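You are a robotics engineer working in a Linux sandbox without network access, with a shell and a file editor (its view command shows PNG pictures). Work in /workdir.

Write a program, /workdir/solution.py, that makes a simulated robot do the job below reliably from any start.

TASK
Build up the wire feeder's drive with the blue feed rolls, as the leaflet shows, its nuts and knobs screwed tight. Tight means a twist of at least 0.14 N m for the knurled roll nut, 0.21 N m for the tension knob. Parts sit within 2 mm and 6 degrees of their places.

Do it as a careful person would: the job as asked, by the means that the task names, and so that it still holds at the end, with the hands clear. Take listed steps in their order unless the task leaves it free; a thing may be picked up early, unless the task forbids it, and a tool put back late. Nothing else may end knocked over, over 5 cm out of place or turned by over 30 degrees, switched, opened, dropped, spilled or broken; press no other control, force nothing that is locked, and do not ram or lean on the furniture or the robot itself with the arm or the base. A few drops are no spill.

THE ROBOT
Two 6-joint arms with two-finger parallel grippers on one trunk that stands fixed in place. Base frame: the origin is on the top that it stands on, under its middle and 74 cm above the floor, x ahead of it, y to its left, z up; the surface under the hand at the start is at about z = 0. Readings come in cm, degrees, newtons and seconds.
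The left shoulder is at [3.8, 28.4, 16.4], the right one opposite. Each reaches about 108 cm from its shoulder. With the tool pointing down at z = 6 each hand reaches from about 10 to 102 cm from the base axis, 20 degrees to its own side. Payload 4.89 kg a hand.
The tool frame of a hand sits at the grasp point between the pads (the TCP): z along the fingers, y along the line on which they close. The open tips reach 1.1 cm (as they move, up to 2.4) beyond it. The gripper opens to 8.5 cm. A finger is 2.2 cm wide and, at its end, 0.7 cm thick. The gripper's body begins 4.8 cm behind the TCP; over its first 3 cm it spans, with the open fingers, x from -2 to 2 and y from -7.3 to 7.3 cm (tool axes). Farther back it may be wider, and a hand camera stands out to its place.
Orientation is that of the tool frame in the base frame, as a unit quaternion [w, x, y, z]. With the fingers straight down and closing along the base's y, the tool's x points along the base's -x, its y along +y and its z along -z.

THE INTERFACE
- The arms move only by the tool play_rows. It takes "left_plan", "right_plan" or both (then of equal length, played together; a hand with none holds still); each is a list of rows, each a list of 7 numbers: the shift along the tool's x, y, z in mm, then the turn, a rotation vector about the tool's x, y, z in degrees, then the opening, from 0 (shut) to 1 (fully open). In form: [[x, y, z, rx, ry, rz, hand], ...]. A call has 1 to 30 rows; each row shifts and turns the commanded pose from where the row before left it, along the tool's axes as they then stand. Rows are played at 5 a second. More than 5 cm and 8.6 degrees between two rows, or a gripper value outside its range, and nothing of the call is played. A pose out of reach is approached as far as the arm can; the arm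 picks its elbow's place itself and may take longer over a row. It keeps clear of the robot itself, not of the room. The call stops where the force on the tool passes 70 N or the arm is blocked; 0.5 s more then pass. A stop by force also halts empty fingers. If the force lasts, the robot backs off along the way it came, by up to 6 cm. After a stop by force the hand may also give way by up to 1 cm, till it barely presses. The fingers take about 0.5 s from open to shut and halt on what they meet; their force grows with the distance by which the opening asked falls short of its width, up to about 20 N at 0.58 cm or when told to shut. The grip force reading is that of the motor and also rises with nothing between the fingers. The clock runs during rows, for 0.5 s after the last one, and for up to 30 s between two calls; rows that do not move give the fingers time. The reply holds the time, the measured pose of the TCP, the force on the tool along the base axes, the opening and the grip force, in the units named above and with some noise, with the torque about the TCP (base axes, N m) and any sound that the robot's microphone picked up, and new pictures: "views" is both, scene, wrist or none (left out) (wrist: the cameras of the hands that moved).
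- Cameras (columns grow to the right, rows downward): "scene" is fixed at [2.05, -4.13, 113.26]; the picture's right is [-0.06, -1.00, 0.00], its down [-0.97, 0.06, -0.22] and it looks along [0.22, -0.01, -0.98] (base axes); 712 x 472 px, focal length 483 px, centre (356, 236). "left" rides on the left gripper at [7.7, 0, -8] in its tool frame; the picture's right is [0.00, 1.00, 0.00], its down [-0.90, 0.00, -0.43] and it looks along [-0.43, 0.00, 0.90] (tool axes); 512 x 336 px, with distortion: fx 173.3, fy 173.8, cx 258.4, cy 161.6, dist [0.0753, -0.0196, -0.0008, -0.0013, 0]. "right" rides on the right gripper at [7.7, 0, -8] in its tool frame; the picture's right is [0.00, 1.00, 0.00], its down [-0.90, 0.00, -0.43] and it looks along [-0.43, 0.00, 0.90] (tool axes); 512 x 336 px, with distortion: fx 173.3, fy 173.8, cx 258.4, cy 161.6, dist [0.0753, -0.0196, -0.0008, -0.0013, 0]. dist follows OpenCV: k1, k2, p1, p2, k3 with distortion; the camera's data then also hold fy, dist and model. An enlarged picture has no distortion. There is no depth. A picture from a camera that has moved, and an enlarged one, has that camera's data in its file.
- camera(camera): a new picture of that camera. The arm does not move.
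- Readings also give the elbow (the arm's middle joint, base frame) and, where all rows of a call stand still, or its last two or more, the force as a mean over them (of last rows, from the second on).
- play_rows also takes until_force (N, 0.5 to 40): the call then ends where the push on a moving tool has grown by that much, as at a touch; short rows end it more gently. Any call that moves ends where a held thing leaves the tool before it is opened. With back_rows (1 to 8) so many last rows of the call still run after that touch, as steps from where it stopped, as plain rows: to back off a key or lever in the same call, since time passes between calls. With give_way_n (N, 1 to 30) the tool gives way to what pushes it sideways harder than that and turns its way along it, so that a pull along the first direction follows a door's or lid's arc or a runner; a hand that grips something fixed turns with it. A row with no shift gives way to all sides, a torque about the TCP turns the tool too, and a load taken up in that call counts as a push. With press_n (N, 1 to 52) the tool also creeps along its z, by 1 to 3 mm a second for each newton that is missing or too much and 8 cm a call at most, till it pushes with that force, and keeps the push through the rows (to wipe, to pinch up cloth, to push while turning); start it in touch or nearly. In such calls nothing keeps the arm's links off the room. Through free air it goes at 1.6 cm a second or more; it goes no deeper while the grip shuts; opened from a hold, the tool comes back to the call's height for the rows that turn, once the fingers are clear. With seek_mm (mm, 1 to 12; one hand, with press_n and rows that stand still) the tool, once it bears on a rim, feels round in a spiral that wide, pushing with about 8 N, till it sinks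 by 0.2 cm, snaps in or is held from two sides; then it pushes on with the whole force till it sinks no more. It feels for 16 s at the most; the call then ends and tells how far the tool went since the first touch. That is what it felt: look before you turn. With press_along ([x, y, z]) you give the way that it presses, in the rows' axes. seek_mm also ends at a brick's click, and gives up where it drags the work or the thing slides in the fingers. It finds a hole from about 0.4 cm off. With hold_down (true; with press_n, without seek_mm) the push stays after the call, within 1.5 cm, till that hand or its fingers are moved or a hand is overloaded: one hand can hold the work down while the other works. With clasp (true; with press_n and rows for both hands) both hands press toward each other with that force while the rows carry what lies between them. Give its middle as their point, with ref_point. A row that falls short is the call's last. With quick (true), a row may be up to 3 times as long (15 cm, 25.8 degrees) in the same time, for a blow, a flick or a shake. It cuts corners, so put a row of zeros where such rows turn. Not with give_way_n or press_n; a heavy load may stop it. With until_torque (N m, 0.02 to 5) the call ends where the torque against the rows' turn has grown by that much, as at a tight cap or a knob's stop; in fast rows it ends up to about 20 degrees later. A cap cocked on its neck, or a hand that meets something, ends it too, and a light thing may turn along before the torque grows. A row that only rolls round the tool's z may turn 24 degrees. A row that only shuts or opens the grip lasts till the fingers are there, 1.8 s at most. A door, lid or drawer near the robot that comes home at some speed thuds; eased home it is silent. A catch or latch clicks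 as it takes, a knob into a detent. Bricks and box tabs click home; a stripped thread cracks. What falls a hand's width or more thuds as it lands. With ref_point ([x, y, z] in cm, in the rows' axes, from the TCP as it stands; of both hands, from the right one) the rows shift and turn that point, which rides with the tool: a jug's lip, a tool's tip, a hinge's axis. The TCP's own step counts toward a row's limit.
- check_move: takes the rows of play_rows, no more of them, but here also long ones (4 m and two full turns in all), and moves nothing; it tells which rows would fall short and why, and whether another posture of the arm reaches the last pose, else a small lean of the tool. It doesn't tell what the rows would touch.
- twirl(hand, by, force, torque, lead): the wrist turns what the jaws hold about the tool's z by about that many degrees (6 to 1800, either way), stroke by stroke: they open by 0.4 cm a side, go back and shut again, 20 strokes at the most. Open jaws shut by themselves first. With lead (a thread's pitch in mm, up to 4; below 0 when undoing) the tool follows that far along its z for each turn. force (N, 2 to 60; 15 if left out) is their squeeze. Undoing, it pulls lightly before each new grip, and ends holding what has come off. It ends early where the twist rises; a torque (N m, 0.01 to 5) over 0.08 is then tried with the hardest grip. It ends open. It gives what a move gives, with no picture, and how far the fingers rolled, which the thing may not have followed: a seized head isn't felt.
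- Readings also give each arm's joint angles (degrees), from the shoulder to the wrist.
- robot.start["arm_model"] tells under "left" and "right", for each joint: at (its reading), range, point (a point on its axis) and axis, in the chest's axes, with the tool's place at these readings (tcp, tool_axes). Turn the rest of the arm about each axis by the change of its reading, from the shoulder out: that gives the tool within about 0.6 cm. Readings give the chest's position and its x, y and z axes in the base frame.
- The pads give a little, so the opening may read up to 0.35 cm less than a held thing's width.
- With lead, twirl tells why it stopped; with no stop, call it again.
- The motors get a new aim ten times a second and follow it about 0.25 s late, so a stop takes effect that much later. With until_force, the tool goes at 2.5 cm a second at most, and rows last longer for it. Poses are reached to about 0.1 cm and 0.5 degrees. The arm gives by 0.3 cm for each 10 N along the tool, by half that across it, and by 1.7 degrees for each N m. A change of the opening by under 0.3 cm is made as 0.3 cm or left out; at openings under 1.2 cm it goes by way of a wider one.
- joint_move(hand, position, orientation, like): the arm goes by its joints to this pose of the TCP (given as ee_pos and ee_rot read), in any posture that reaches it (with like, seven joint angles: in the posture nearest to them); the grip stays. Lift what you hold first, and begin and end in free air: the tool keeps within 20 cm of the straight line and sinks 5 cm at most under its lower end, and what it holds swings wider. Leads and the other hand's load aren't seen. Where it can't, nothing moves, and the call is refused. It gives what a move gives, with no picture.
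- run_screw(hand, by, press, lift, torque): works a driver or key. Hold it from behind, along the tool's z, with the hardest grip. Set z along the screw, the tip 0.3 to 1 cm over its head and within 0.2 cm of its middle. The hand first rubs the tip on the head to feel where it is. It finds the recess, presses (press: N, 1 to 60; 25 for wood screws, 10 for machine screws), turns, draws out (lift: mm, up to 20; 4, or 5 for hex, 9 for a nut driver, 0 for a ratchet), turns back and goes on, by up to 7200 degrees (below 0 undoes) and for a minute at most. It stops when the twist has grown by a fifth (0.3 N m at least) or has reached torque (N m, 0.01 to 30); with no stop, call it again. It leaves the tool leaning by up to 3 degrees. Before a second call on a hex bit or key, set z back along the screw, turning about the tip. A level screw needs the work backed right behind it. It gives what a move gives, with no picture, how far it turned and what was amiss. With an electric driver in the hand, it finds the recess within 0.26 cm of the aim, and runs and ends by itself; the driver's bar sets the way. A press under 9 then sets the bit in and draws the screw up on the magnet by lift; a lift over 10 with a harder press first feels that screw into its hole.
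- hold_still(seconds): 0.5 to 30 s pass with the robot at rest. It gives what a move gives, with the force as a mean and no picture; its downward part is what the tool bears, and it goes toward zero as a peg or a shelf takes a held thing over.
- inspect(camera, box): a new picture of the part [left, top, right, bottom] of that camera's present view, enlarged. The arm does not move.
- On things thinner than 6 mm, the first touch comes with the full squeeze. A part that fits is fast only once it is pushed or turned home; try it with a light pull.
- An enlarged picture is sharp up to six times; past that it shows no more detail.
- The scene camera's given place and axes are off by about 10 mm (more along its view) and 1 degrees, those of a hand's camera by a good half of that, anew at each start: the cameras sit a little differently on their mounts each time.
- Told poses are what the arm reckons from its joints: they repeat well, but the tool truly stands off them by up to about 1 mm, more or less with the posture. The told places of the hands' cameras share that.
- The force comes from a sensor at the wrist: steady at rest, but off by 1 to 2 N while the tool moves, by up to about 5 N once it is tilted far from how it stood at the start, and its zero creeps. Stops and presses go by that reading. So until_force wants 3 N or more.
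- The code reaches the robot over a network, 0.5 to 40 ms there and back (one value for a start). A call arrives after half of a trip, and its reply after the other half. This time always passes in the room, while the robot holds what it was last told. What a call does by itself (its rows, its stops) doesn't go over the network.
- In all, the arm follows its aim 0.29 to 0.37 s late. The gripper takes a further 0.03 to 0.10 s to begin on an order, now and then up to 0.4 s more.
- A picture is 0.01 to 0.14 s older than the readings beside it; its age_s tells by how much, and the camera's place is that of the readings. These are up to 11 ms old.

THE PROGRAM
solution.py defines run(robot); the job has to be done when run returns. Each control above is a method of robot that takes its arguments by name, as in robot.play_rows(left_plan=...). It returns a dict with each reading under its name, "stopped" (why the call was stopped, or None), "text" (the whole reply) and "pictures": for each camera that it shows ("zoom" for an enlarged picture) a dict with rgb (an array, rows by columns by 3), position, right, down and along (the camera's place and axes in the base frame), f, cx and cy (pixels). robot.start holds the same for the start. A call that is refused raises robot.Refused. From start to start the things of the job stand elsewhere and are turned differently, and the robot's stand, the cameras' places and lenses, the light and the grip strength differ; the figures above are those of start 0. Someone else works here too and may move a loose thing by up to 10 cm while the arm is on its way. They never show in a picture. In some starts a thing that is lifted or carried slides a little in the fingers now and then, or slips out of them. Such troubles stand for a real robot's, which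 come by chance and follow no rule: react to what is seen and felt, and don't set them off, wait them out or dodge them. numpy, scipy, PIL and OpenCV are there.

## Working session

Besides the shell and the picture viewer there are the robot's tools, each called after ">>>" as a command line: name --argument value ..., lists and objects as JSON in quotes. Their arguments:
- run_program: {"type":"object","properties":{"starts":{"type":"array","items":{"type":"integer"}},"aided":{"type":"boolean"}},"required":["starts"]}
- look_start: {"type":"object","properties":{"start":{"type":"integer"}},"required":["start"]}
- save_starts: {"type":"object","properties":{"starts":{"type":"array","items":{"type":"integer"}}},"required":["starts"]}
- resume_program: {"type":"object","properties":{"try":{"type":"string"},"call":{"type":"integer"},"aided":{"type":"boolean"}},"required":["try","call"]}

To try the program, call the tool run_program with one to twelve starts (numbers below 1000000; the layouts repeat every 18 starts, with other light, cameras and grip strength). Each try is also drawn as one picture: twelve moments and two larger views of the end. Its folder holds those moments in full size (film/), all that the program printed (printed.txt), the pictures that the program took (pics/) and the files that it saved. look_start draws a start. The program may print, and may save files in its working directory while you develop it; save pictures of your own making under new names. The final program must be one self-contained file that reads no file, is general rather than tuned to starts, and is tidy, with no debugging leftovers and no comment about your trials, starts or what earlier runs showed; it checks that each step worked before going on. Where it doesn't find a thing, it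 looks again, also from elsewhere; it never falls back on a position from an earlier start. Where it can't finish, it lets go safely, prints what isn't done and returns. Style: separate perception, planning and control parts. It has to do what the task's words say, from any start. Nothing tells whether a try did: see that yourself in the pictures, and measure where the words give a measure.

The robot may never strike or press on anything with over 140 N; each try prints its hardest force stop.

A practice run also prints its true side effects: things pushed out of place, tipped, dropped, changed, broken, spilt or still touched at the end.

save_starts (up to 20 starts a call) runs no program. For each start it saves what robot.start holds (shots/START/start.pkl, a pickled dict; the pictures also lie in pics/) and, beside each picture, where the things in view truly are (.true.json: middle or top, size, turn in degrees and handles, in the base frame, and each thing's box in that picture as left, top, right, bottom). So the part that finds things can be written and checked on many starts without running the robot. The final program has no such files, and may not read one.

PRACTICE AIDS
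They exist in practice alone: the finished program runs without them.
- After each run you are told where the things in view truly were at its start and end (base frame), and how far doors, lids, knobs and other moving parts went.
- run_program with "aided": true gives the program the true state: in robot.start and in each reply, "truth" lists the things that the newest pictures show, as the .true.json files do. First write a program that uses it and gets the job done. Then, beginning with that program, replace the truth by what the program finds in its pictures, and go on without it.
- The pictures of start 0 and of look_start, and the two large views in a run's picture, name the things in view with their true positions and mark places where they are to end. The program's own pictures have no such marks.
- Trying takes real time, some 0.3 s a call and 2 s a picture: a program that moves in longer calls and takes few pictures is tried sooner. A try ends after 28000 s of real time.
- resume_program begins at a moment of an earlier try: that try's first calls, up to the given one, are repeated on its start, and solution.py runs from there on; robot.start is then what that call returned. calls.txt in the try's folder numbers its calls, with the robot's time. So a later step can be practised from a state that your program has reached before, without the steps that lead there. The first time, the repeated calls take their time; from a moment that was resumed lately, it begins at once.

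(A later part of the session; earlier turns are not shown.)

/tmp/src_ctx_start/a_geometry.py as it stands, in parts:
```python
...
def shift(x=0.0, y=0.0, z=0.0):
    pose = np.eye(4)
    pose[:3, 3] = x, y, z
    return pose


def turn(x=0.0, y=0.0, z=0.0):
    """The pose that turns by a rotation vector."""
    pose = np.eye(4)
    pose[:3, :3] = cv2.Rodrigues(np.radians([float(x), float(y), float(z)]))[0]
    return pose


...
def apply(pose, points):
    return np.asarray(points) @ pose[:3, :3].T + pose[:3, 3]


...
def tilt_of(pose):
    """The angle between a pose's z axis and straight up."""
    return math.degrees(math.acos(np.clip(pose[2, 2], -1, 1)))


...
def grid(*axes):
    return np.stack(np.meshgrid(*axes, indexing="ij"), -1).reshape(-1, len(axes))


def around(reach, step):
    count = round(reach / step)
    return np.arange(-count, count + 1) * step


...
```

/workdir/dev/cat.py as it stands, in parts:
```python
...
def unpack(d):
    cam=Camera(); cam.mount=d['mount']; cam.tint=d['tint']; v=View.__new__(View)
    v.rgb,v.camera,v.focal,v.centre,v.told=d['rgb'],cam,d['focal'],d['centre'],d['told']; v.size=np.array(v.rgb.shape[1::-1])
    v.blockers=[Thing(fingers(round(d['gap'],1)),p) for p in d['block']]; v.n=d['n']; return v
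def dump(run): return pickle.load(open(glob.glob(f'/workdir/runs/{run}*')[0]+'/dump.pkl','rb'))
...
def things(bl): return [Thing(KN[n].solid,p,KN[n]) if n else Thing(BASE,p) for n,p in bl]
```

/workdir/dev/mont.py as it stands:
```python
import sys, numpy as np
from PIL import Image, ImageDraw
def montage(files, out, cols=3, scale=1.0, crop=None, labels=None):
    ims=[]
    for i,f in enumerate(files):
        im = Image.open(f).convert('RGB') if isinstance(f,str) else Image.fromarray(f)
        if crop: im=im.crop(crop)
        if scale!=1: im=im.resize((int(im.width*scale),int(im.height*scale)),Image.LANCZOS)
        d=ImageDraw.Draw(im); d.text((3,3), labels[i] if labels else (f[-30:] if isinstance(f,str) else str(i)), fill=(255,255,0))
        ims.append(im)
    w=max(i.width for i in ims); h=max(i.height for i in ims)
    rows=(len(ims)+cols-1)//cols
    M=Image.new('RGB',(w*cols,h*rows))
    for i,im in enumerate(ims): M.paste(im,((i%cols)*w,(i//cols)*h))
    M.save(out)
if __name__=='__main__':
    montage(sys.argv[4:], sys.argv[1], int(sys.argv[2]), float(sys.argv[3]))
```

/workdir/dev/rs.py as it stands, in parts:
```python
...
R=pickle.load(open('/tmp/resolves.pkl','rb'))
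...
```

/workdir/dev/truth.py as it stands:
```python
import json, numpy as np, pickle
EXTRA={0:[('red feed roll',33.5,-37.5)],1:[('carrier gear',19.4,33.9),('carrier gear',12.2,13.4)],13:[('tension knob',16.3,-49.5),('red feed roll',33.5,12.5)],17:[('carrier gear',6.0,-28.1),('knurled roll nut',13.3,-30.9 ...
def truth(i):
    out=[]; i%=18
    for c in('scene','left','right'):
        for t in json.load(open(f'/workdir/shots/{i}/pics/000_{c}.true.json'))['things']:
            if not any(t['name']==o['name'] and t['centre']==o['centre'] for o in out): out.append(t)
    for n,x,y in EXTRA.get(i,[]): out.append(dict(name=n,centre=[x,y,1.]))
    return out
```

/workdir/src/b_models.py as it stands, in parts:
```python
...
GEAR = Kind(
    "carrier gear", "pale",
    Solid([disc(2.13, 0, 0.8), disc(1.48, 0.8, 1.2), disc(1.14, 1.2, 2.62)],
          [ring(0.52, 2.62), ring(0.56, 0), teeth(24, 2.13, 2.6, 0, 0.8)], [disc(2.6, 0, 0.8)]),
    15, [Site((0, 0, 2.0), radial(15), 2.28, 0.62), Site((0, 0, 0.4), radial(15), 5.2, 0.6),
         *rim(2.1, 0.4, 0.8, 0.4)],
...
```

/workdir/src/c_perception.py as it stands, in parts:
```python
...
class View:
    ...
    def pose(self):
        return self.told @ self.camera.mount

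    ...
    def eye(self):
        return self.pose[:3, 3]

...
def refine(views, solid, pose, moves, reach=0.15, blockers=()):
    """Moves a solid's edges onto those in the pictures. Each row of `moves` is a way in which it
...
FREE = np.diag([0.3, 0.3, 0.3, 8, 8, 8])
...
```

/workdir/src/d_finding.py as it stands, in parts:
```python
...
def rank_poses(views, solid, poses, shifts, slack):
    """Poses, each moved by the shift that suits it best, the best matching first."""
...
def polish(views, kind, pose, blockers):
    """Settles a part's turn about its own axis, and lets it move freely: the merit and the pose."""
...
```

View /tmp/m.png

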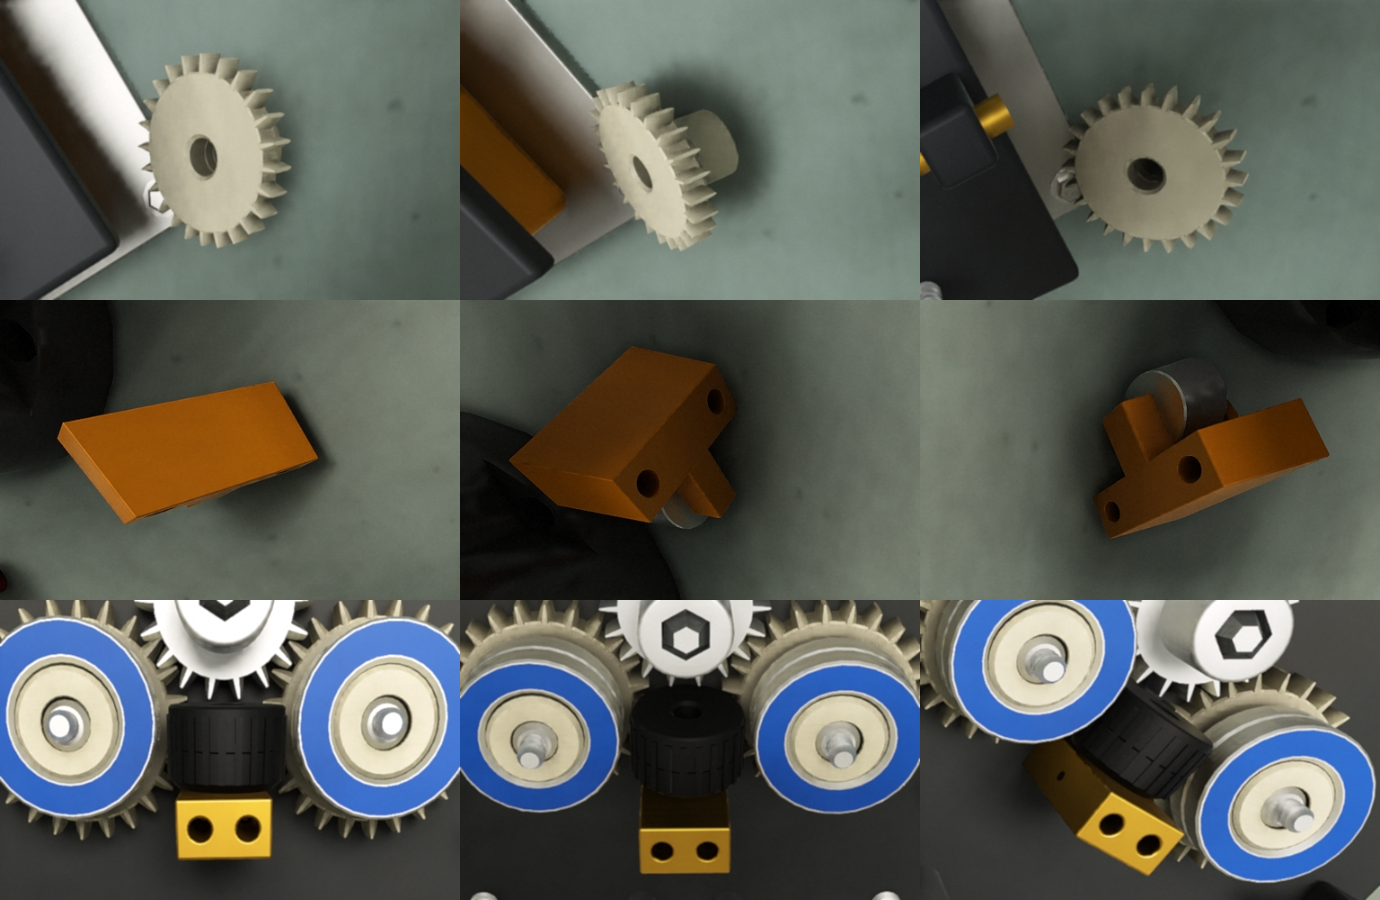

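```bash
cd /workdir && awk '/DROP pressure/{f=1} f' runs/040_start121/log.txt | grep -vE " rec" | sed -E 's/\| true.*lean/lean/; s/another posture.*//' | cut -c1-150 | awk 'NR>12' | head -40; echo; awk '/DROP blue/{f=1} f' runs/040_start125/log.txt | grep -E "DROP|resolve|take|MISHAP|check|use" | sed -E 's/another posture.*//' | cut -c1-170 | head -24
```

```text
[c980 t1112 cpu180]   check: right hand would fall short: row 21 (row 21: the arm would meet the robot's body; short by 2.1 cm and 0.0 degrees; 
[c980 t1112 cpu180] MISHAP NoWay no way to take it [ 32.31 -34.46  12.96] gap 8.53
[c985 t1144 cpu181] use left
[c998 t1171 cpu228] resolve 0.60 [ 14.56 -33.37   1.4 ] pressure arm at [ 15.77 -34.77   2.16] tilt 90 yaw -1.9 | true d[-0.03 -0.07 -0.04] tilt 90 ya
[c998 t1171 cpu229] take pressure arm at [ 15.77 -34.77   2.16] tilt 90 yaw -1.9 lean 0 site 3 cost 24
[c998 t1171 cpu230] take pressure arm at [ 15.77 -34.77   2.16] tilt 90 yaw -1.9 lean 15 site 3 cost 24
[c999 t1171 cpu230]   check: left hand would fall short: row 7 (row 7: the arm would meet the robot's body; short by 3.9 cm and 0.0 degrees; 
[c1000 t1171 cpu230]   check: left hand would fall short: row 9 (row 9: the arm would meet the robot's body; short by 3.9 cm and 0.0 degrees; 
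[c1000 t1171 cpu230] take pressure arm at [ 15.77 -34.77   2.16] tilt 90 yaw -1.9 lean 15 site 3 cost 24
[c1001 t1171 cpu231]   check: left hand would fall short: row 15 (row 15: the arm would meet the robot's body; short by 3.9 cm and 0.0 degrees; 
[c1002 t1171 cpu231]   check: left hand would fall short: row 15 (row 15: the arm would meet the robot's body; short by 3.9 cm and 0.0 degrees; 
[c1002 t1171 cpu231] take pressure arm at [ 15.77 -34.77   2.16] tilt 90 yaw -1.9 lean 30 site 3 cost 24
[c1003 t1171 cpu231]   check: left hand would fall short: row 9 (row 9: the arm would meet the robot's body; short by 1.9 cm and 0.0 degrees; 
[c1004 t1171 cpu231]   check: left hand would fall short: row 9 (row 9: the arm would meet the robot's body; short by 1.9 cm and 0.0 degrees; 
[c1004 t1171 cpu231] take pressure arm at [ 15.77 -34.77   2.16] tilt 90 yaw -1.9 lean 30 site 3 cost 24
[c1005 t1171 cpu232]   check: left hand would fall short: row 16 (row 16: the arm would meet the robot's body; short by 1.9 cm and 0.0 degrees; 
[c1006 t1171 cpu232]   check: left hand would fall short: row 16 (row 16: the arm would meet the robot's body; short by 1.9 cm and 0.0 degrees; 
[c1006 t1171 cpu232] MISHAP NoWay no way to take it [ 31.17 -31.18  13.08] gap 8.53
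[c1011 t1206 cpu233] use right
[c1025 t1236 cpu285] resolve 0.65 [ 15.82 -34.2    1.4 ] pressure arm at [ 15.72 -34.73   2.23] tilt 90 yaw -1.8 | true d[-0.08 -0.03  0.03] tilt 90 y
[c1025 t1236 cpu285] take pressure arm at [ 15.72 -34.73   2.23] tilt 90 yaw -1.8 lean 35 site 3 cost 24
[c1026 t1236 cpu285]   check: right hand would fall short: row 11 (row 11: the arm would meet the robot's body; short by 1.4 cm and 0.0 degrees; 
[c1027 t1236 cpu285]   check: right hand would fall short: row 13 (row 13: the arm would meet the robot's body; short by 1.4 cm and 0.0 degrees; 
[c1027 t1236 cpu286] take pressure arm at [ 15.72 -34.73   2.23] tilt 90 yaw -1.8 lean 65 site 1 cost 42
[c1028 t1236 cpu286]   check: right hand would fall short: row 20, 21, 22, 23 (row 20: the arm would meet the robot's body; short by 8.9 cm and 0.0 de
[c1029 t1236 cpu286]   check: right hand would fall short: row 20, 21, 22, 23 (row 20: the arm would meet the robot's body; short by 8.9 cm and 0.0 de
[c1029 t1236 cpu286] take pressure arm at [ 15.72 -34.73   2.23] tilt 90 yaw -1.8 lean 65 site 1 cost 42
[c1030 t1236 cpu287]   check: right hand would fall short: row 19, 20, 21, 22 (row 19: the arm would meet the robot's body; short by 8.9 cm and 0.0 de
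[c1031 t1236 cpu287]   check: right hand would fall short: row 21, 22, 23, 24 (row 21: the arm would meet the robot's body; short by 9.0 cm and 0.0 de
[c1031 t1236 cpu288] take pressure arm at [ 15.72 -34.73   2.23] tilt 90 yaw -1.8 lean 35 site 3 cost 51
[c1032 t1236 cpu288]   check: right hand would fall short: row 16 (row 16: the arm would meet the robot's body; short by 2.3 cm and 0.0 degrees; 
[c1033 t1236 cpu289]   check: right hand would fall short: row 21 (row 21: the arm would meet the robot's body; short by 2.1 cm and 0.0 degrees; 
[c1033 t1236 cpu289] MISHAP NoWay no way to take it [ 32.61 -34.93  12.97] gap 8.53
[c1038 t1271 cpu290] use left
[c1051 t1298 cpu343] resolve 0.61 [ 14.56 -33.36   1.4 ] pressure arm at [ 15.76 -34.77   2.2 ] tilt 90 yaw -1.9 | true d[-0.04 -0.07 -0.  ] tilt 90 y
[c1051 t1298 cpu344] take pressure arm at [ 15.76 -34.77   2.2 ] tilt 90 yaw -1.9 lean 0 site 3 cost 24
[c1051 t1298 cpu345] take pressure arm at [ 15.76 -34.77   2.2 ] tilt 90 yaw -1.9 lean 15 site 3 cost 24
[c1052 t1298 cpu345]   check: left hand would fall short: row 7 (row 7: the arm would meet the robot's body; short by 3.9 cm and 0.0 degrees; 
[c1053 t1298 cpu345]   check: left hand would fall short: row 9 (row 9: the arm would meet the robot's body; short by 3.9 cm and 0.0 degrees; 
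[c1053 t1298 cpu345] take pressure arm at [ 15.76 -34.77   2.2 ] tilt 90 yaw -1.9 lean 15 site 3 cost 24

[c635 t786 cpu159] DROP blue feed roll at [29.16 -6.7  12.02] tilt 0 -> ([32.3, -6.3, 6.3], 20)
[c635 t786 cpu159] MISHAP Dropped released [29.16 -6.7  12.02] gap 0.0
[c667 t806 cpu164] resolve 0.82 [32.14 -6.45  7.07] blue feed roll at [32.42 -6.36  6.33] tilt 19 yaw 39.1 | true d[ 0.12 -0.06  0.03] tilt 20 yaw -105.0
[c667 t806 cpu170] MISHAP NoWay no way to take it [32.08  2.53 18.08] gap 8.53
[c676 t821 cpu171] use right
[c690 t846 cpu175] resolve 0.86 [32.15 -6.5   7.09] blue feed roll at [32.36 -6.46  6.32] tilt 19 yaw -4.6 | true d[ 0.06 -0.16  0.02] tilt 20 yaw -105.0
[c690 t846 cpu181] MISHAP NoWay no way to take it [35.22  1.93 18.01] gap 8.53
[c690 t846 cpu181] use left
[c713 t887 cpu186] resolve 0.83 [32.16 -6.45  7.06] blue feed roll at [32.41 -6.36  6.3 ] tilt 19 yaw -5.1 | true d[ 0.11 -0.06 -0.  ] tilt 20 yaw -105.0
[c713 t887 cpu192] MISHAP NoWay no way to take it [32.16  2.51 18.06] gap 8.53
[c722 t902 cpu192] use right
[c736 t926 cpu197] resolve 0.82 [32.14 -6.47  7.12] blue feed roll at [32.35 -6.46  6.32] tilt 19 yaw -48.6 | true d[ 0.05 -0.16  0.02] tilt 20 yaw -105.0
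[c736 t926 cpu203] MISHAP NoWay no way to take it [35.27  2.   18.08] gap 8.53
[c736 t926 cpu203] use left
[c759 t967 cpu208] resolve 0.85 [32.17 -6.43  7.08] blue feed roll at [32.42 -6.35  6.3 ] tilt 19 yaw -4.3 | true d[ 0.12 -0.05 -0.  ] tilt 20 yaw -105.0
[c759 t967 cpu215] MISHAP NoWay no way to take it [32.18  2.64 18.02] gap 8.53
[c768 t983 cpu215] use right
[c782 t1008 cpu220] resolve 0.79 [32.16 -6.47  7.08] blue feed roll at [32.36 -6.47  6.31] tilt 19 yaw -5.8 | true d[ 0.06 -0.17  0.01] tilt 20 yaw -105.0
[c782 t1008 cpu227] MISHAP NoWay no way to take it [35.17  1.98 18.02] gap 8.53
[c782 t1008 cpu227] use left
[c805 t1048 cpu231] resolve 0.81 [32.14 -6.45  7.07] blue feed roll at [32.43 -6.35  6.28] tilt 19 yaw -4.1 | true d[ 0.13 -0.05 -0.02] tilt 20 yaw -105.0
[c805 t1048 cpu238] MISHAP NoWay no way to take it [32.15  2.58 18.05] gap 8.53
[c814 t1064 cpu239] use right
[c828 t1089 cpu243] resolve 0.76 [32.15 -6.48  7.07] blue feed roll at [32.35 -6.47  6.28] tilt 19 yaw 27.0 | true d[ 0.05 -0.17 -0.02] tilt 20 yaw -105.0
```

```bash
cd /workdir/dev && cat rs.py | head -20; cat > t14.py <<'E'
from cat import *
cv2.setNumThreads(1)
D=dump('040_start120'); R=[d for d in D if d[0]=='resolve' and d[2]=='carrier gear']
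def wander(views,kind,pose,blockers):
    middle=apply(pose,kind.solid.middle)
    poses=[shift(*middle)@turn(*a)@shift(*-middle)@pose@spin for a in grid(*[around(16,8)]*3) if np.linalg.norm(a)<20 and not(kind.round and 0) for spin in (np.eye(4),turn(z=kind.period/2*kind.round))]
    ranked=rank_poses(views,kind.solid,poses,grid(*[around(.6,.15)]*3),.07)
    return [polish(views,kind,refine(views,kind.solid,p,FREE,.2,blockers),blockers) for p in ranked[:4]]
for d in R[:2]:
    V=[unpack(x) for x in d[1]]; bl=things(d[5]); s,p=d[7]; print('start %.2f'%s,tilt_of(p))
    for k in range(3):
        t=time.time(); F=wander(V,GEAR,p,bl); print([('%.2f'%a,'%.0f'%tilt_of(b)) for a,b in F],'%.1fs'%(time.time()-t)); s,p=max(F,key=lambda f:f[0])
    print(apply(p,GEAR.solid.middle))
E
python3 t14.py
```

```text
from cat import *
R=pickle.load(open('/tmp/resolves.pkl','rb'))
POS={109,116,126,134,142,152,155,159,170,171,175,188,211,219,229,240,247,253,261,271,281,291,295}
for i,r in enumerate(R):
    k=KN[r['name']]; r['kind']=k; r['i']=i
    r['pos']= i in POS or bool(r['t'] and np.linalg.norm(apply(r['pose'],k.solid.middle)-r['t']['centre'])<.35)
def views(r): return [unpack(d) for d in r['V']]
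def crop(v,im,m,k,rad):
    u=(v.project(m)+.5)*k; s=int(rad*v.scale(m)*k)
    return cv2.resize(cv2.getRectSubPix(im,(2*s,2*s),tuple(map(float,u))),(300,300),interpolation=cv2.INTER_AREA)
def show(ids,poses=None,raw=True):
    rows=[]
    for j,i in enumerate(ids):
        r=R[i]; k=r['kind']; pose=r['pose'] if poses is None else poses[j]; m=apply(pose,k.solid.middle); V=views(r); row=[]
        for v in V:
            if raw: row.append(crop(v,cv2.resize(v.rgb,None,fx=2,fy=2,interpolation=cv2.INTER_CUBIC),m,2,k.solid.size+.5))
            row.append(crop(v,overlay(v,[(k.solid,pose)],2,things(r['bl'])),m,2,k.solid.size+.5))
        row+=[np.zeros((300,300,3),np.uint8)]*((6 if raw else 3)-len(row))
        row=np.hstack(row); cv2.putText(row,str(i),(3,15),0,.5,(255,255,0)); rows.append(row)
    Image.fromarray(np.vstack(rows)).save('/workdir/out/a.png')
start 0.06 176.2112794844832
[('0.39', '159'), ('0.42', '160'), ('0.42', '158'), ('0.40', '160')] 3.1s
[('0.56', '144'), ('0.56', '144'), ('0.56', '144'), ('0.56', '144')] 3.6s
[('0.56', '144'), ('0.56', '144'), ('0.58', '144'), ('0.50', '145')] 3.7s
[36.86 -1.68  1.63]
start 0.28 128.77261154088674
[('0.31', '134'), ('0.46', '144'), ('0.33', '130'), ('0.46', '144')] 3.2s
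[('0.46', '144'), ('0.45', '144'), ('0.45', '144'), ('0.45', '144')] 3.7s
[('0.46', '144'), ('0.45', '144'), ('0.45', '144'), ('0.45', '144')] 3.7s
[36.88 -1.68  1.63]
```

```bash
cd /workdir; wc -l src/*; cat dev/t14.py; cat dev/ed.py; cat dev/build.py
```

```text
   257 src/a_geometry.py
   218 src/b_models.py
   237 src/c_perception.py
   297 src/d_finding.py
   424 src/e_planning.py
   336 src/f_control.py
   434 src/g_job.py
  2203 total
from cat import *
cv2.setNumThreads(1)
D=dump('040_start120'); R=[d for d in D if d[0]=='resolve' and d[2]=='carrier gear']
def wander(views,kind,pose,blockers):
    middle=apply(pose,kind.solid.middle)
    poses=[shift(*middle)@turn(*a)@shift(*-middle)@pose@spin for a in grid(*[around(16,8)]*3) if np.linalg.norm(a)<20 and not(kind.round and 0) for spin in (np.eye(4),turn(z=kind.period/2*kind.round))]
    ranked=rank_poses(views,kind.solid,poses,grid(*[around(.6,.15)]*3),.07)
    return [polish(views,kind,refine(views,kind.solid,p,FREE,.2,blockers),blockers) for p in ranked[:4]]
for d in R[:2]:
    V=[unpack(x) for x in d[1]]; bl=things(d[5]); s,p=d[7]; print('start %.2f'%s,tilt_of(p))
    for k in range(3):
        t=time.time(); F=wander(V,GEAR,p,bl); print([('%.2f'%a,'%.0f'%tilt_of(b)) for a,b in F],'%.1fs'%(time.time()-t)); s,p=max(F,key=lambda f:f[0])
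    print(apply(p,GEAR.solid.middle))
def sub(p,a,b,n=1):
    p='/workdir/src/'+p; s=open(p).read(); assert s.count(a)>=1,(p,a); open(p,'w').write(s.replace(a,b) if n==0 else s.replace(a,b,n))
def between(p,a,b,new):
    p='/workdir/src/'+p; s=open(p).read(); i=s.index(a); j=s.index(b,i) if b else len(s); open(p,'w').write(s[:i]+new+s[j:])
A,B,C,D,E,F,G='a_geometry.py b_models.py c_perception.py d_finding.py e_planning.py f_control.py g_job.py'.split()
import glob,sys
s=''.join(open(f).read() for f in sorted(glob.glob('/workdir/src/[a-z]_*.py')))
for x in sys.argv[1:]: s+='\n\n'+(x if '=' in x else open('/workdir/dev/'+x+'.py').read())
compile(s,'solution.py','exec'); open('/workdir/solution.py','w').write(s); print(s.count('\n'),'lines')
```

```bash
cd /workdir; cat src/d_finding.py
```

```text
# ---- finding the base and the leaflet ----

PLAN_STEP = 0.5
PLAN_X, PLAN_Y = np.arange(-6, 90, PLAN_STEP), np.arange(-58, 58, PLAN_STEP)
AHEAD = (PLAN_X > 15) & (PLAN_X < 69)   # the stretch of bench between the robot and the wall


def plan_of(views, z, colour, screens=()):
    """The share of the pictures that show a colour at each spot of a level; 0.5 where none shows."""
    cells = level(grid(PLAN_X, PLAN_Y), z).reshape(len(PLAN_X), -1, 3)
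    total, count = 0.005, 0.01
    for view in views:
        pixels, free = view.project(cells), ~view.cover([*view.blockers, *screens], 3)
        total = total + view.read(np.float32(view.colours[colour] & free), pixels)
        count = count + view.read(np.float32(free), pixels)
    return total / count


def find_patch(plan, outline, yaws, rim):
    """Where an outline is highest in a plan against a rim around it: the contrast and the pose."""
    offsets = around(np.abs(outline).max() * 1.2 + rim, PLAN_STEP)
    cells, best = level(grid(offsets, offsets), 0), (-1.0, None)
    for yaw in yaws:
        outside = Prism(outline, -99, 99).distance(apply(turn(z=-yaw), cells))
        inner, outer = (outside < 0) & (outside > -2 * rim), (outside > 0) & (outside < rim)
        kernel = (inner / inner.sum() - outer / outer.sum()).reshape(len(offsets), -1)
        contrast = cv2.filter2D(plan, -1, np.float32(kernel)) * AHEAD[:, None]
        i, j = np.unravel_index(contrast.argmax(), contrast.shape)
        if contrast[i, j] > best[0]:
            best = contrast[i, j], shift(PLAN_X[i], PLAN_Y[j]) @ turn(z=yaw)
    return best


def find_base(views):
    """The base's rough pose, by its dark deck. Which way round it stands is left open."""
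    contrast, pose = find_patch(plan_of(views, DECK, "dark"), DECK_OUTLINE, range(-90, 90, 2), 2.0)
    return Thing(BASE, pose) if contrast > 0.25 else None


def find_leaflet(views):
    """The leaflet, by the patch of bench that it hides."""
    outline = rectangle(-TENT_DEPTH, TENT_DEPTH, -TENT_WIDTH, TENT_WIDTH)
    plan = plan_of(views, 0, "pale") + 1 - plan_of(views, 0, "bench")
    contrast, pose = find_patch(plan, outline, range(-60, 61, 2), 3.0)
    pose = refine(views, TENT, pose @ TENT_UPRIGHT, FLAT * [3, 3, 1, 1, 1, 0.3], 2.0)
    return Thing(TENT, pose) if contrast > 0.4 else None


def find_wall(views, leaflet):
    """The wall, taken to stand where the bench is last seen beyond the leaflet's middle."""
    widths = np.sum(plan_of(views, 0, "bench", [leaflet]) > 0.6, 1) * PLAN_STEP
    beyond = (PLAN_X > leaflet.middle[0]) & (widths < 8)
    return Thing(WALL, shift(PLAN_X[beyond].min(initial=PLAN_X[-1])))


def find_open_spots(views):
    """Places with bare bench all around them."""
    bare = cv2.erode(np.uint8(plan_of(views, 0, "bench") > 0.45), np.ones((15, 15), np.uint8),
                     borderValue=0)
    return grid(PLAN_X[::6], PLAN_Y[::6])[bare[::6, ::6].ravel() > 0]


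# ---- the base's exact pose, and the camera's mount, from the bright tips of the pins ----

def tip_scores(view, pose, reach, step):
    """Level shifts, and how well a bright disc shows at each pin's tip when moved by each."""
    shifts = level(grid(around(reach, step), around(reach, step)), 0)
    rim, scores = level(circle(1, corners=16), 0), []
    for *tip, radius in PIN_TIPS:
        inner, outer = (view.project(apply(pose, tip + share * radius * rim) + shifts[:, None])
                        for share in (0.7, 1.4))
        contrast = view.read(view.light, inner) - view.read(view.light, outer)
        scores.append(np.sqrt(contrast.clip(0)).mean(1) * view.shows(outer).all(1))
    return shifts, np.array(scores)


def match_pins(view, poses):
    """The one of the poses, shifted, that best puts the pins' tips where a picture has them."""
    scale = view.scale(apply(poses[0], PIN_TIPS[:, :3].mean(0)))
    near, far = (cv2.GaussianBlur(view.light, (0, 0), share * scale) for share in (0.12, 0.35))
    spots = np.sqrt((near - far).clip(0))
    for reach, step in ((4.0, 0.16), (0.24, 0.04)):
        shifts, matches = grid(around(reach, step), around(reach, step), around(reach, 2.5 * step)), []
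        for pose in poses:
            total = view.read(spots, view.project(apply(pose, PIN_TIPS[:, :3]) + shifts[:, None])).sum(1)
            matches.append((total.max(), shift(*shifts[total.argmax()]) @ pose))
        best = max(matches, key=lambda match: match[0])[1]
        poses = [best @ turn(z=yaw) for yaw in around(1.5, 0.5)]
    return best


def half_turns(rough):
    """The poses that the base may have, given that of its deck's outline."""
    middle = shift(*DECK_OUTLINE.mean(0))
    return [rough @ middle @ turn(z=half + yaw) @ inverse(middle) for half in (0, 180) for yaw in around(6, 2)]


def calibrate(views, guesses):
    """Sets the mount of the views' camera and gives the base's pose; None if they don't fit.
    For each view there is a guess at the pose."""
    camera, values = views[0].camera, np.zeros(9)
    usual = min(guesses, key=lambda guess: sum(abs(wrap(yaw_of(guess) - yaw_of(g))) for g in guesses))
    pose = placed(usual, np.median(guesses, 0)[:3, 3] * [1, 1, 0])

    def settle(values):
        camera.mount = twist(values[:6])
        return pose @ shift(*values[6:8]) @ turn(z=values[8])

    def misfit(values):
        tips = apply(settle(values), PIN_TIPS[:, :3])
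        errors = [view.project(tips[pin]) - pixel for view, pin, pixel in sightings]
        return np.r_[np.ravel(errors), 0.5 * values[:6]]

    for reach in (0.3, 0.15):
        sightings = []
        for view, guess in zip(views, guesses):
            shifts, scores = tip_scores(view, guess, reach, reach / 15)
            pixels = view.project(apply(guess, PIN_TIPS[:, :3]) + shifts[scores.argmax(1)])
            sightings += [(view, pin, pixels[pin]) for pin in np.flatnonzero(scores.max(1) > 3)]
        solution = least_squares(misfit, values, loss="cauchy", f_scale=4 * reach)
        values, guesses = solution.x, [settle(solution.x)] * len(views)
    fitting = np.sum(np.linalg.norm(solution.fun[:-6].reshape(-1, 2), axis=1) < 1.2)
    return guesses[0] if fitting >= 5 * len(views) else None


def shaft_yaw(views, base):
    """The direction, in the base's frame, of a corner of the hex shaft."""
    centre = shift(*SHAFT)
    poses = [base @ centre @ turn(z=yaw) for yaw in range(-30, 30, 3)]
    shifts = level(grid(around(0.09, 0.03), around(0.09, 0.03)), 0)
    _, pose = best_fit(views, SHAFT_END, poses, shifts, FLAT * [0.3, 0.3, 1, 1, 1, 1], slack=0.02)
    return yaw_of(inverse(base) @ pose)


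# ---- loose parts ----

SURE, LIKELY = 0.62, 0.47               # scores at which an upright part counts as recognised
SEATED, POSSIBLE = 0.4, 0.32            # the same for one on its seat, and one that lies any way
NUDGES = 0.4 * unit(np.delete(grid(*[around(1, 1)] * 3), 13, 0))


@dataclass
class Blob:
    """A patch of one colour that may be a part."""
    colour: str
    point: np.ndarray
    kind: Kind = None                   # what it was recognised as


def patches(mask, size):
    """The connected patches of a mask, with gaps and specks under a size in pixels removed."""
    kernel = cv2.getStructuringElement(cv2.MORPH_ELLIPSE, (2 * round(size / 2) + 1,) * 2)
    mask = cv2.morphologyEx(cv2.medianBlur(np.uint8(mask), 3), cv2.MORPH_CLOSE, kernel)
    count, labels, stats, middles = cv2.connectedComponentsWithStats(mask)
    return [(labels == i, stats[i, cv2.CC_STAT_AREA], middles[i]) for i in range(1, count)
            if stats[i, cv2.CC_STAT_AREA] > 2 * size * size]


def find_blobs(view, fixed):
    """What stands on the bench in a picture; the strong colours come first."""
    scale, blobs = view.scale(view.on_level(view.size / 2, 0)[0]), []
    free = ~view.cover([*fixed, *view.blockers], round(0.25 * scale))
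    sharp = np.linalg.norm(view.ridges, axis=2) > 0.6
    for colour in ("yellow", "red", "blue", "plain"):
        for patch, area, pixel in patches(view.colours[colour] & free, 0.35 * scale):
            point = view.on_level(pixel, 1.4)[0]
            size = view.scale(point)
            if 1.3 < area / size ** 2 < 55 and view.shows(pixel, 1.6 * size):
                beside = grown(patch, 0.9 * size + 3) & ~grown(patch, 3) & free
                outline = np.sum(sharp & grown(patch, 1) & free) / math.sqrt(area)
                if view.colours["bench"][beside].sum() > 0.45 * beside.sum() and outline > 2.5:
                    dark = np.mean(view.colours["dark"][patch]) > 0.55
                    blobs.append(Blob(colour if colour != "plain" else "dark" if dark else "pale", point))
    return blobs


def rank_poses(views, solid, poses, shifts, slack):
    """Poses, each moved by the shift that suits it best, the best matching first."""
    ranked = []
    for pose in poses:
        scores = agreement(views, solid, pose, shifts, slack, most=90)
        ranked.append((scores.max(), shift(*shifts[scores.argmax()]) @ pose))
    return [pose for _, pose in sorted(ranked, key=lambda entry: -entry[0])]


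def best_fit(views, solid, poses, shifts, moves, blockers=(), slack=0.08):
    """Searches among poses and shifts, and refines the best few: the best score and its pose."""
    fits = [refine(views, solid, pose, moves, 3 * slack, blockers)
            for pose in rank_poses(views, solid, poses, shifts, slack)[:3]]
    return max(((agreement(views, solid, pose, blockers=blockers)[0], pose) for pose in fits),
               key=lambda fit: fit[0])


def spins(kind):
    """Turns about a part's own axis that cover all the ways it can look."""
    return [turn(z=yaw) for yaw in np.arange(0, max(kind.period, 1), min(6, 2 + kind.period / 15))]


def recognise(view, blob, blockers):
    """The upright part that a close picture shows at a blob: the score and the part."""
    fits = []
    for kind in KINDS:
        if kind.colour == blob.colour or {kind.colour, blob.colour} == {"pale", "dark"}:
            reach = max(1.4, 0.65 * kind.solid.size)
            shifts = level(grid(around(reach, 0.175), around(reach, 0.175)), 0)
            poses = [kind.resting(spin, *blob.point[:2]) for spin in spins(kind)]
            score, pose = best_fit([view], kind.solid, poses, shifts, FLAT, blockers)
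            part = Thing(kind.solid, pose, kind)
            shown = view.cover([part], 6)
            coloured = min(1.0, 5 * np.sum(view.colours[kind.colour][shown]) / (1 + shown.sum()))
            fits.append((score * kind.weight * coloured * shown[view.index(blob.point)], part))
    return max(fits, key=lambda fit: fit[0])


def changes(view, before):
    """The share of each pixel's surroundings that differs from an earlier picture from that place."""
    marks = view.on_level(rectangle(0, view.size[0], 0, view.size[1]), DECK + 1.5)
    warp = cv2.getPerspectiveTransform(*(np.float32(v.project(marks)) for v in (before, view)))
    old = cv2.warpPerspective(before.smooth, warp, tuple(map(int, view.size)))
    change = np.log((view.smooth + 15) / (old + 15))
    change = np.abs(change - np.median(change, (0, 1))).max(2) * (old.min(2) >= 1)
    mask = cv2.medianBlur(np.uint8(change > 0.25), 5) & ~view.cover(view.blockers, 4)
    return cv2.GaussianBlur(np.float32(mask), (0, 0), 0.9 * view.scale(marks.mean(0)))


def find_changes(views, earlier, base):
    """The places over the deck where pictures agree that something is new, the clearest first."""
    low, high = DECK_OUTLINE.min(0) - 1, DECK_OUTLINE.max(0) + 1
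    cells = apply(base.pose, grid(*map(np.arange, low, high, (0.4, 0.4)), DECK + np.arange(0.6, 5.5, 0.4)))
    votes = np.mean([np.sqrt(view.read(changes(view, before), view.project(cells)[:, None])[:, 0])
                     for view, before in zip(views, earlier)], 0) ** 2
    places = []
    while votes.max() > 0.12 and len(places) < 3:
        best = cells[votes.argmax()]
        near = np.linalg.norm((cells - best)[:, :2], axis=1) < 4
        places.append(cells[near & (votes > 0.8 * votes.max())].mean(0))
        votes[near] = 0
    return places


def displacement(view, before, part):
    """How far a part, given as it was in an earlier picture, has moved across the view."""
    scale = before.scale(part.middle)
    reach = round(0.9 * scale)
    shown = before.cover([part], 2) & ~before.cover(before.blockers, 0.15 * scale)
    padded = np.pad(view.ridges, ((reach, reach), (reach, reach), (0, 0)))
    match = cv2.matchTemplate(padded, before.ridges * shown[..., None], cv2.TM_CCORR)
    return np.linalg.norm(np.subtract(np.unravel_index(match.argmax(), match.shape), reach)) / scale


def attitudes(kind, step):
    """Orientations that cover all the ways a part can be turned, about a step apart."""
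    return [turn(z=yaw) @ turn(y=tilt) @ turn(z=spin)
            for tilt in np.arange(0, 91 if kind.reversible else 181, step)
            for yaw in np.linspace(0, 360, 1 + round(360 / step * math.sin(math.radians(tilt))), endpoint=False)
            for spin in np.arange(0, max(kind.period, 1), 60 if kind.round else step)]


def merit(views, kind, pose, blockers):
    """How surely pictures show a loose part at a pose: its edges must match, and clearly better than
    a little way off, and it must not be sunk in anything."""
    scores = agreement(views, kind.solid, pose, np.vstack([0 * UP, NUDGES]), blockers=blockers) * kind.weight
    distinct = np.clip((scores[0] - scores[1:].max()) / 0.17, 0, 1)
    points = apply(pose, kind.solid.corners)
    sunk = -min(points[:, 2].min(), *(thing.clearance(points) for thing in blockers))
    fitted = any(np.linalg.norm(thing.middle - apply(pose, kind.solid.middle)) < 0.6 for thing in blockers)
    return scores[0] * distinct - max(0, sunk - 0.25) - fitted


def polish(views, kind, pose, blockers):
    """Settles a part's turn about its own axis, and lets it move freely: the merit and the pose."""
    poses = [pose @ spin for spin in spins(kind)] if kind.round else [pose]
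    _, pose = best_fit(views, kind.solid, poses, np.zeros((1, 3)), FREE, blockers, slack=0.05)
    if kind.reversible and tilt_of(pose) > 90:
        pose = pose @ shift(z=kind.height) @ turn(x=180)
    return merit(views, kind, pose, blockers), pose


def resolve(views, kind, point, floor, blockers):
    """The pose of a part that may lie any way near a point: the merit and the pose."""
    def search(poses, shifts, moves, slack, tries):
        ranked = rank_poses(views, kind.solid, poses, shifts, slack)
        return [polish(views, kind, refine(views, kind.solid, pose, moves, 3 * slack, blockers), blockers)
                for pose in ranked[:tries]]

    shifts, fits = level(grid(around(2.4, 0.12), around(2.4, 0.12)), 0), []
    rolled = {0, kind.period / 2 * kind.round}
    for ways in (spins(kind), *([turn(z=yaw) @ rest @ turn(z=spin) for yaw in range(0, 360, 6) for spin in rolled]
                                for rest in kind.rests)):
        fits += search([kind.resting(way, *point[:2], floor) for way in ways], shifts, FLAT, 0.06, 4)
    if max(score for score, _ in fits) < SURE:
        poses = [shift(*point) @ attitude @ shift(*-kind.solid.middle) for attitude in attitudes(kind, 18)]
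        free = search(poses, grid(*[around(1.2, 0.3)] * 3), FREE, 0.15, 12)
        fits += [(0.95 * score, pose) for score, pose in free]
    return max(fits, key=lambda fit: fit[0])
```

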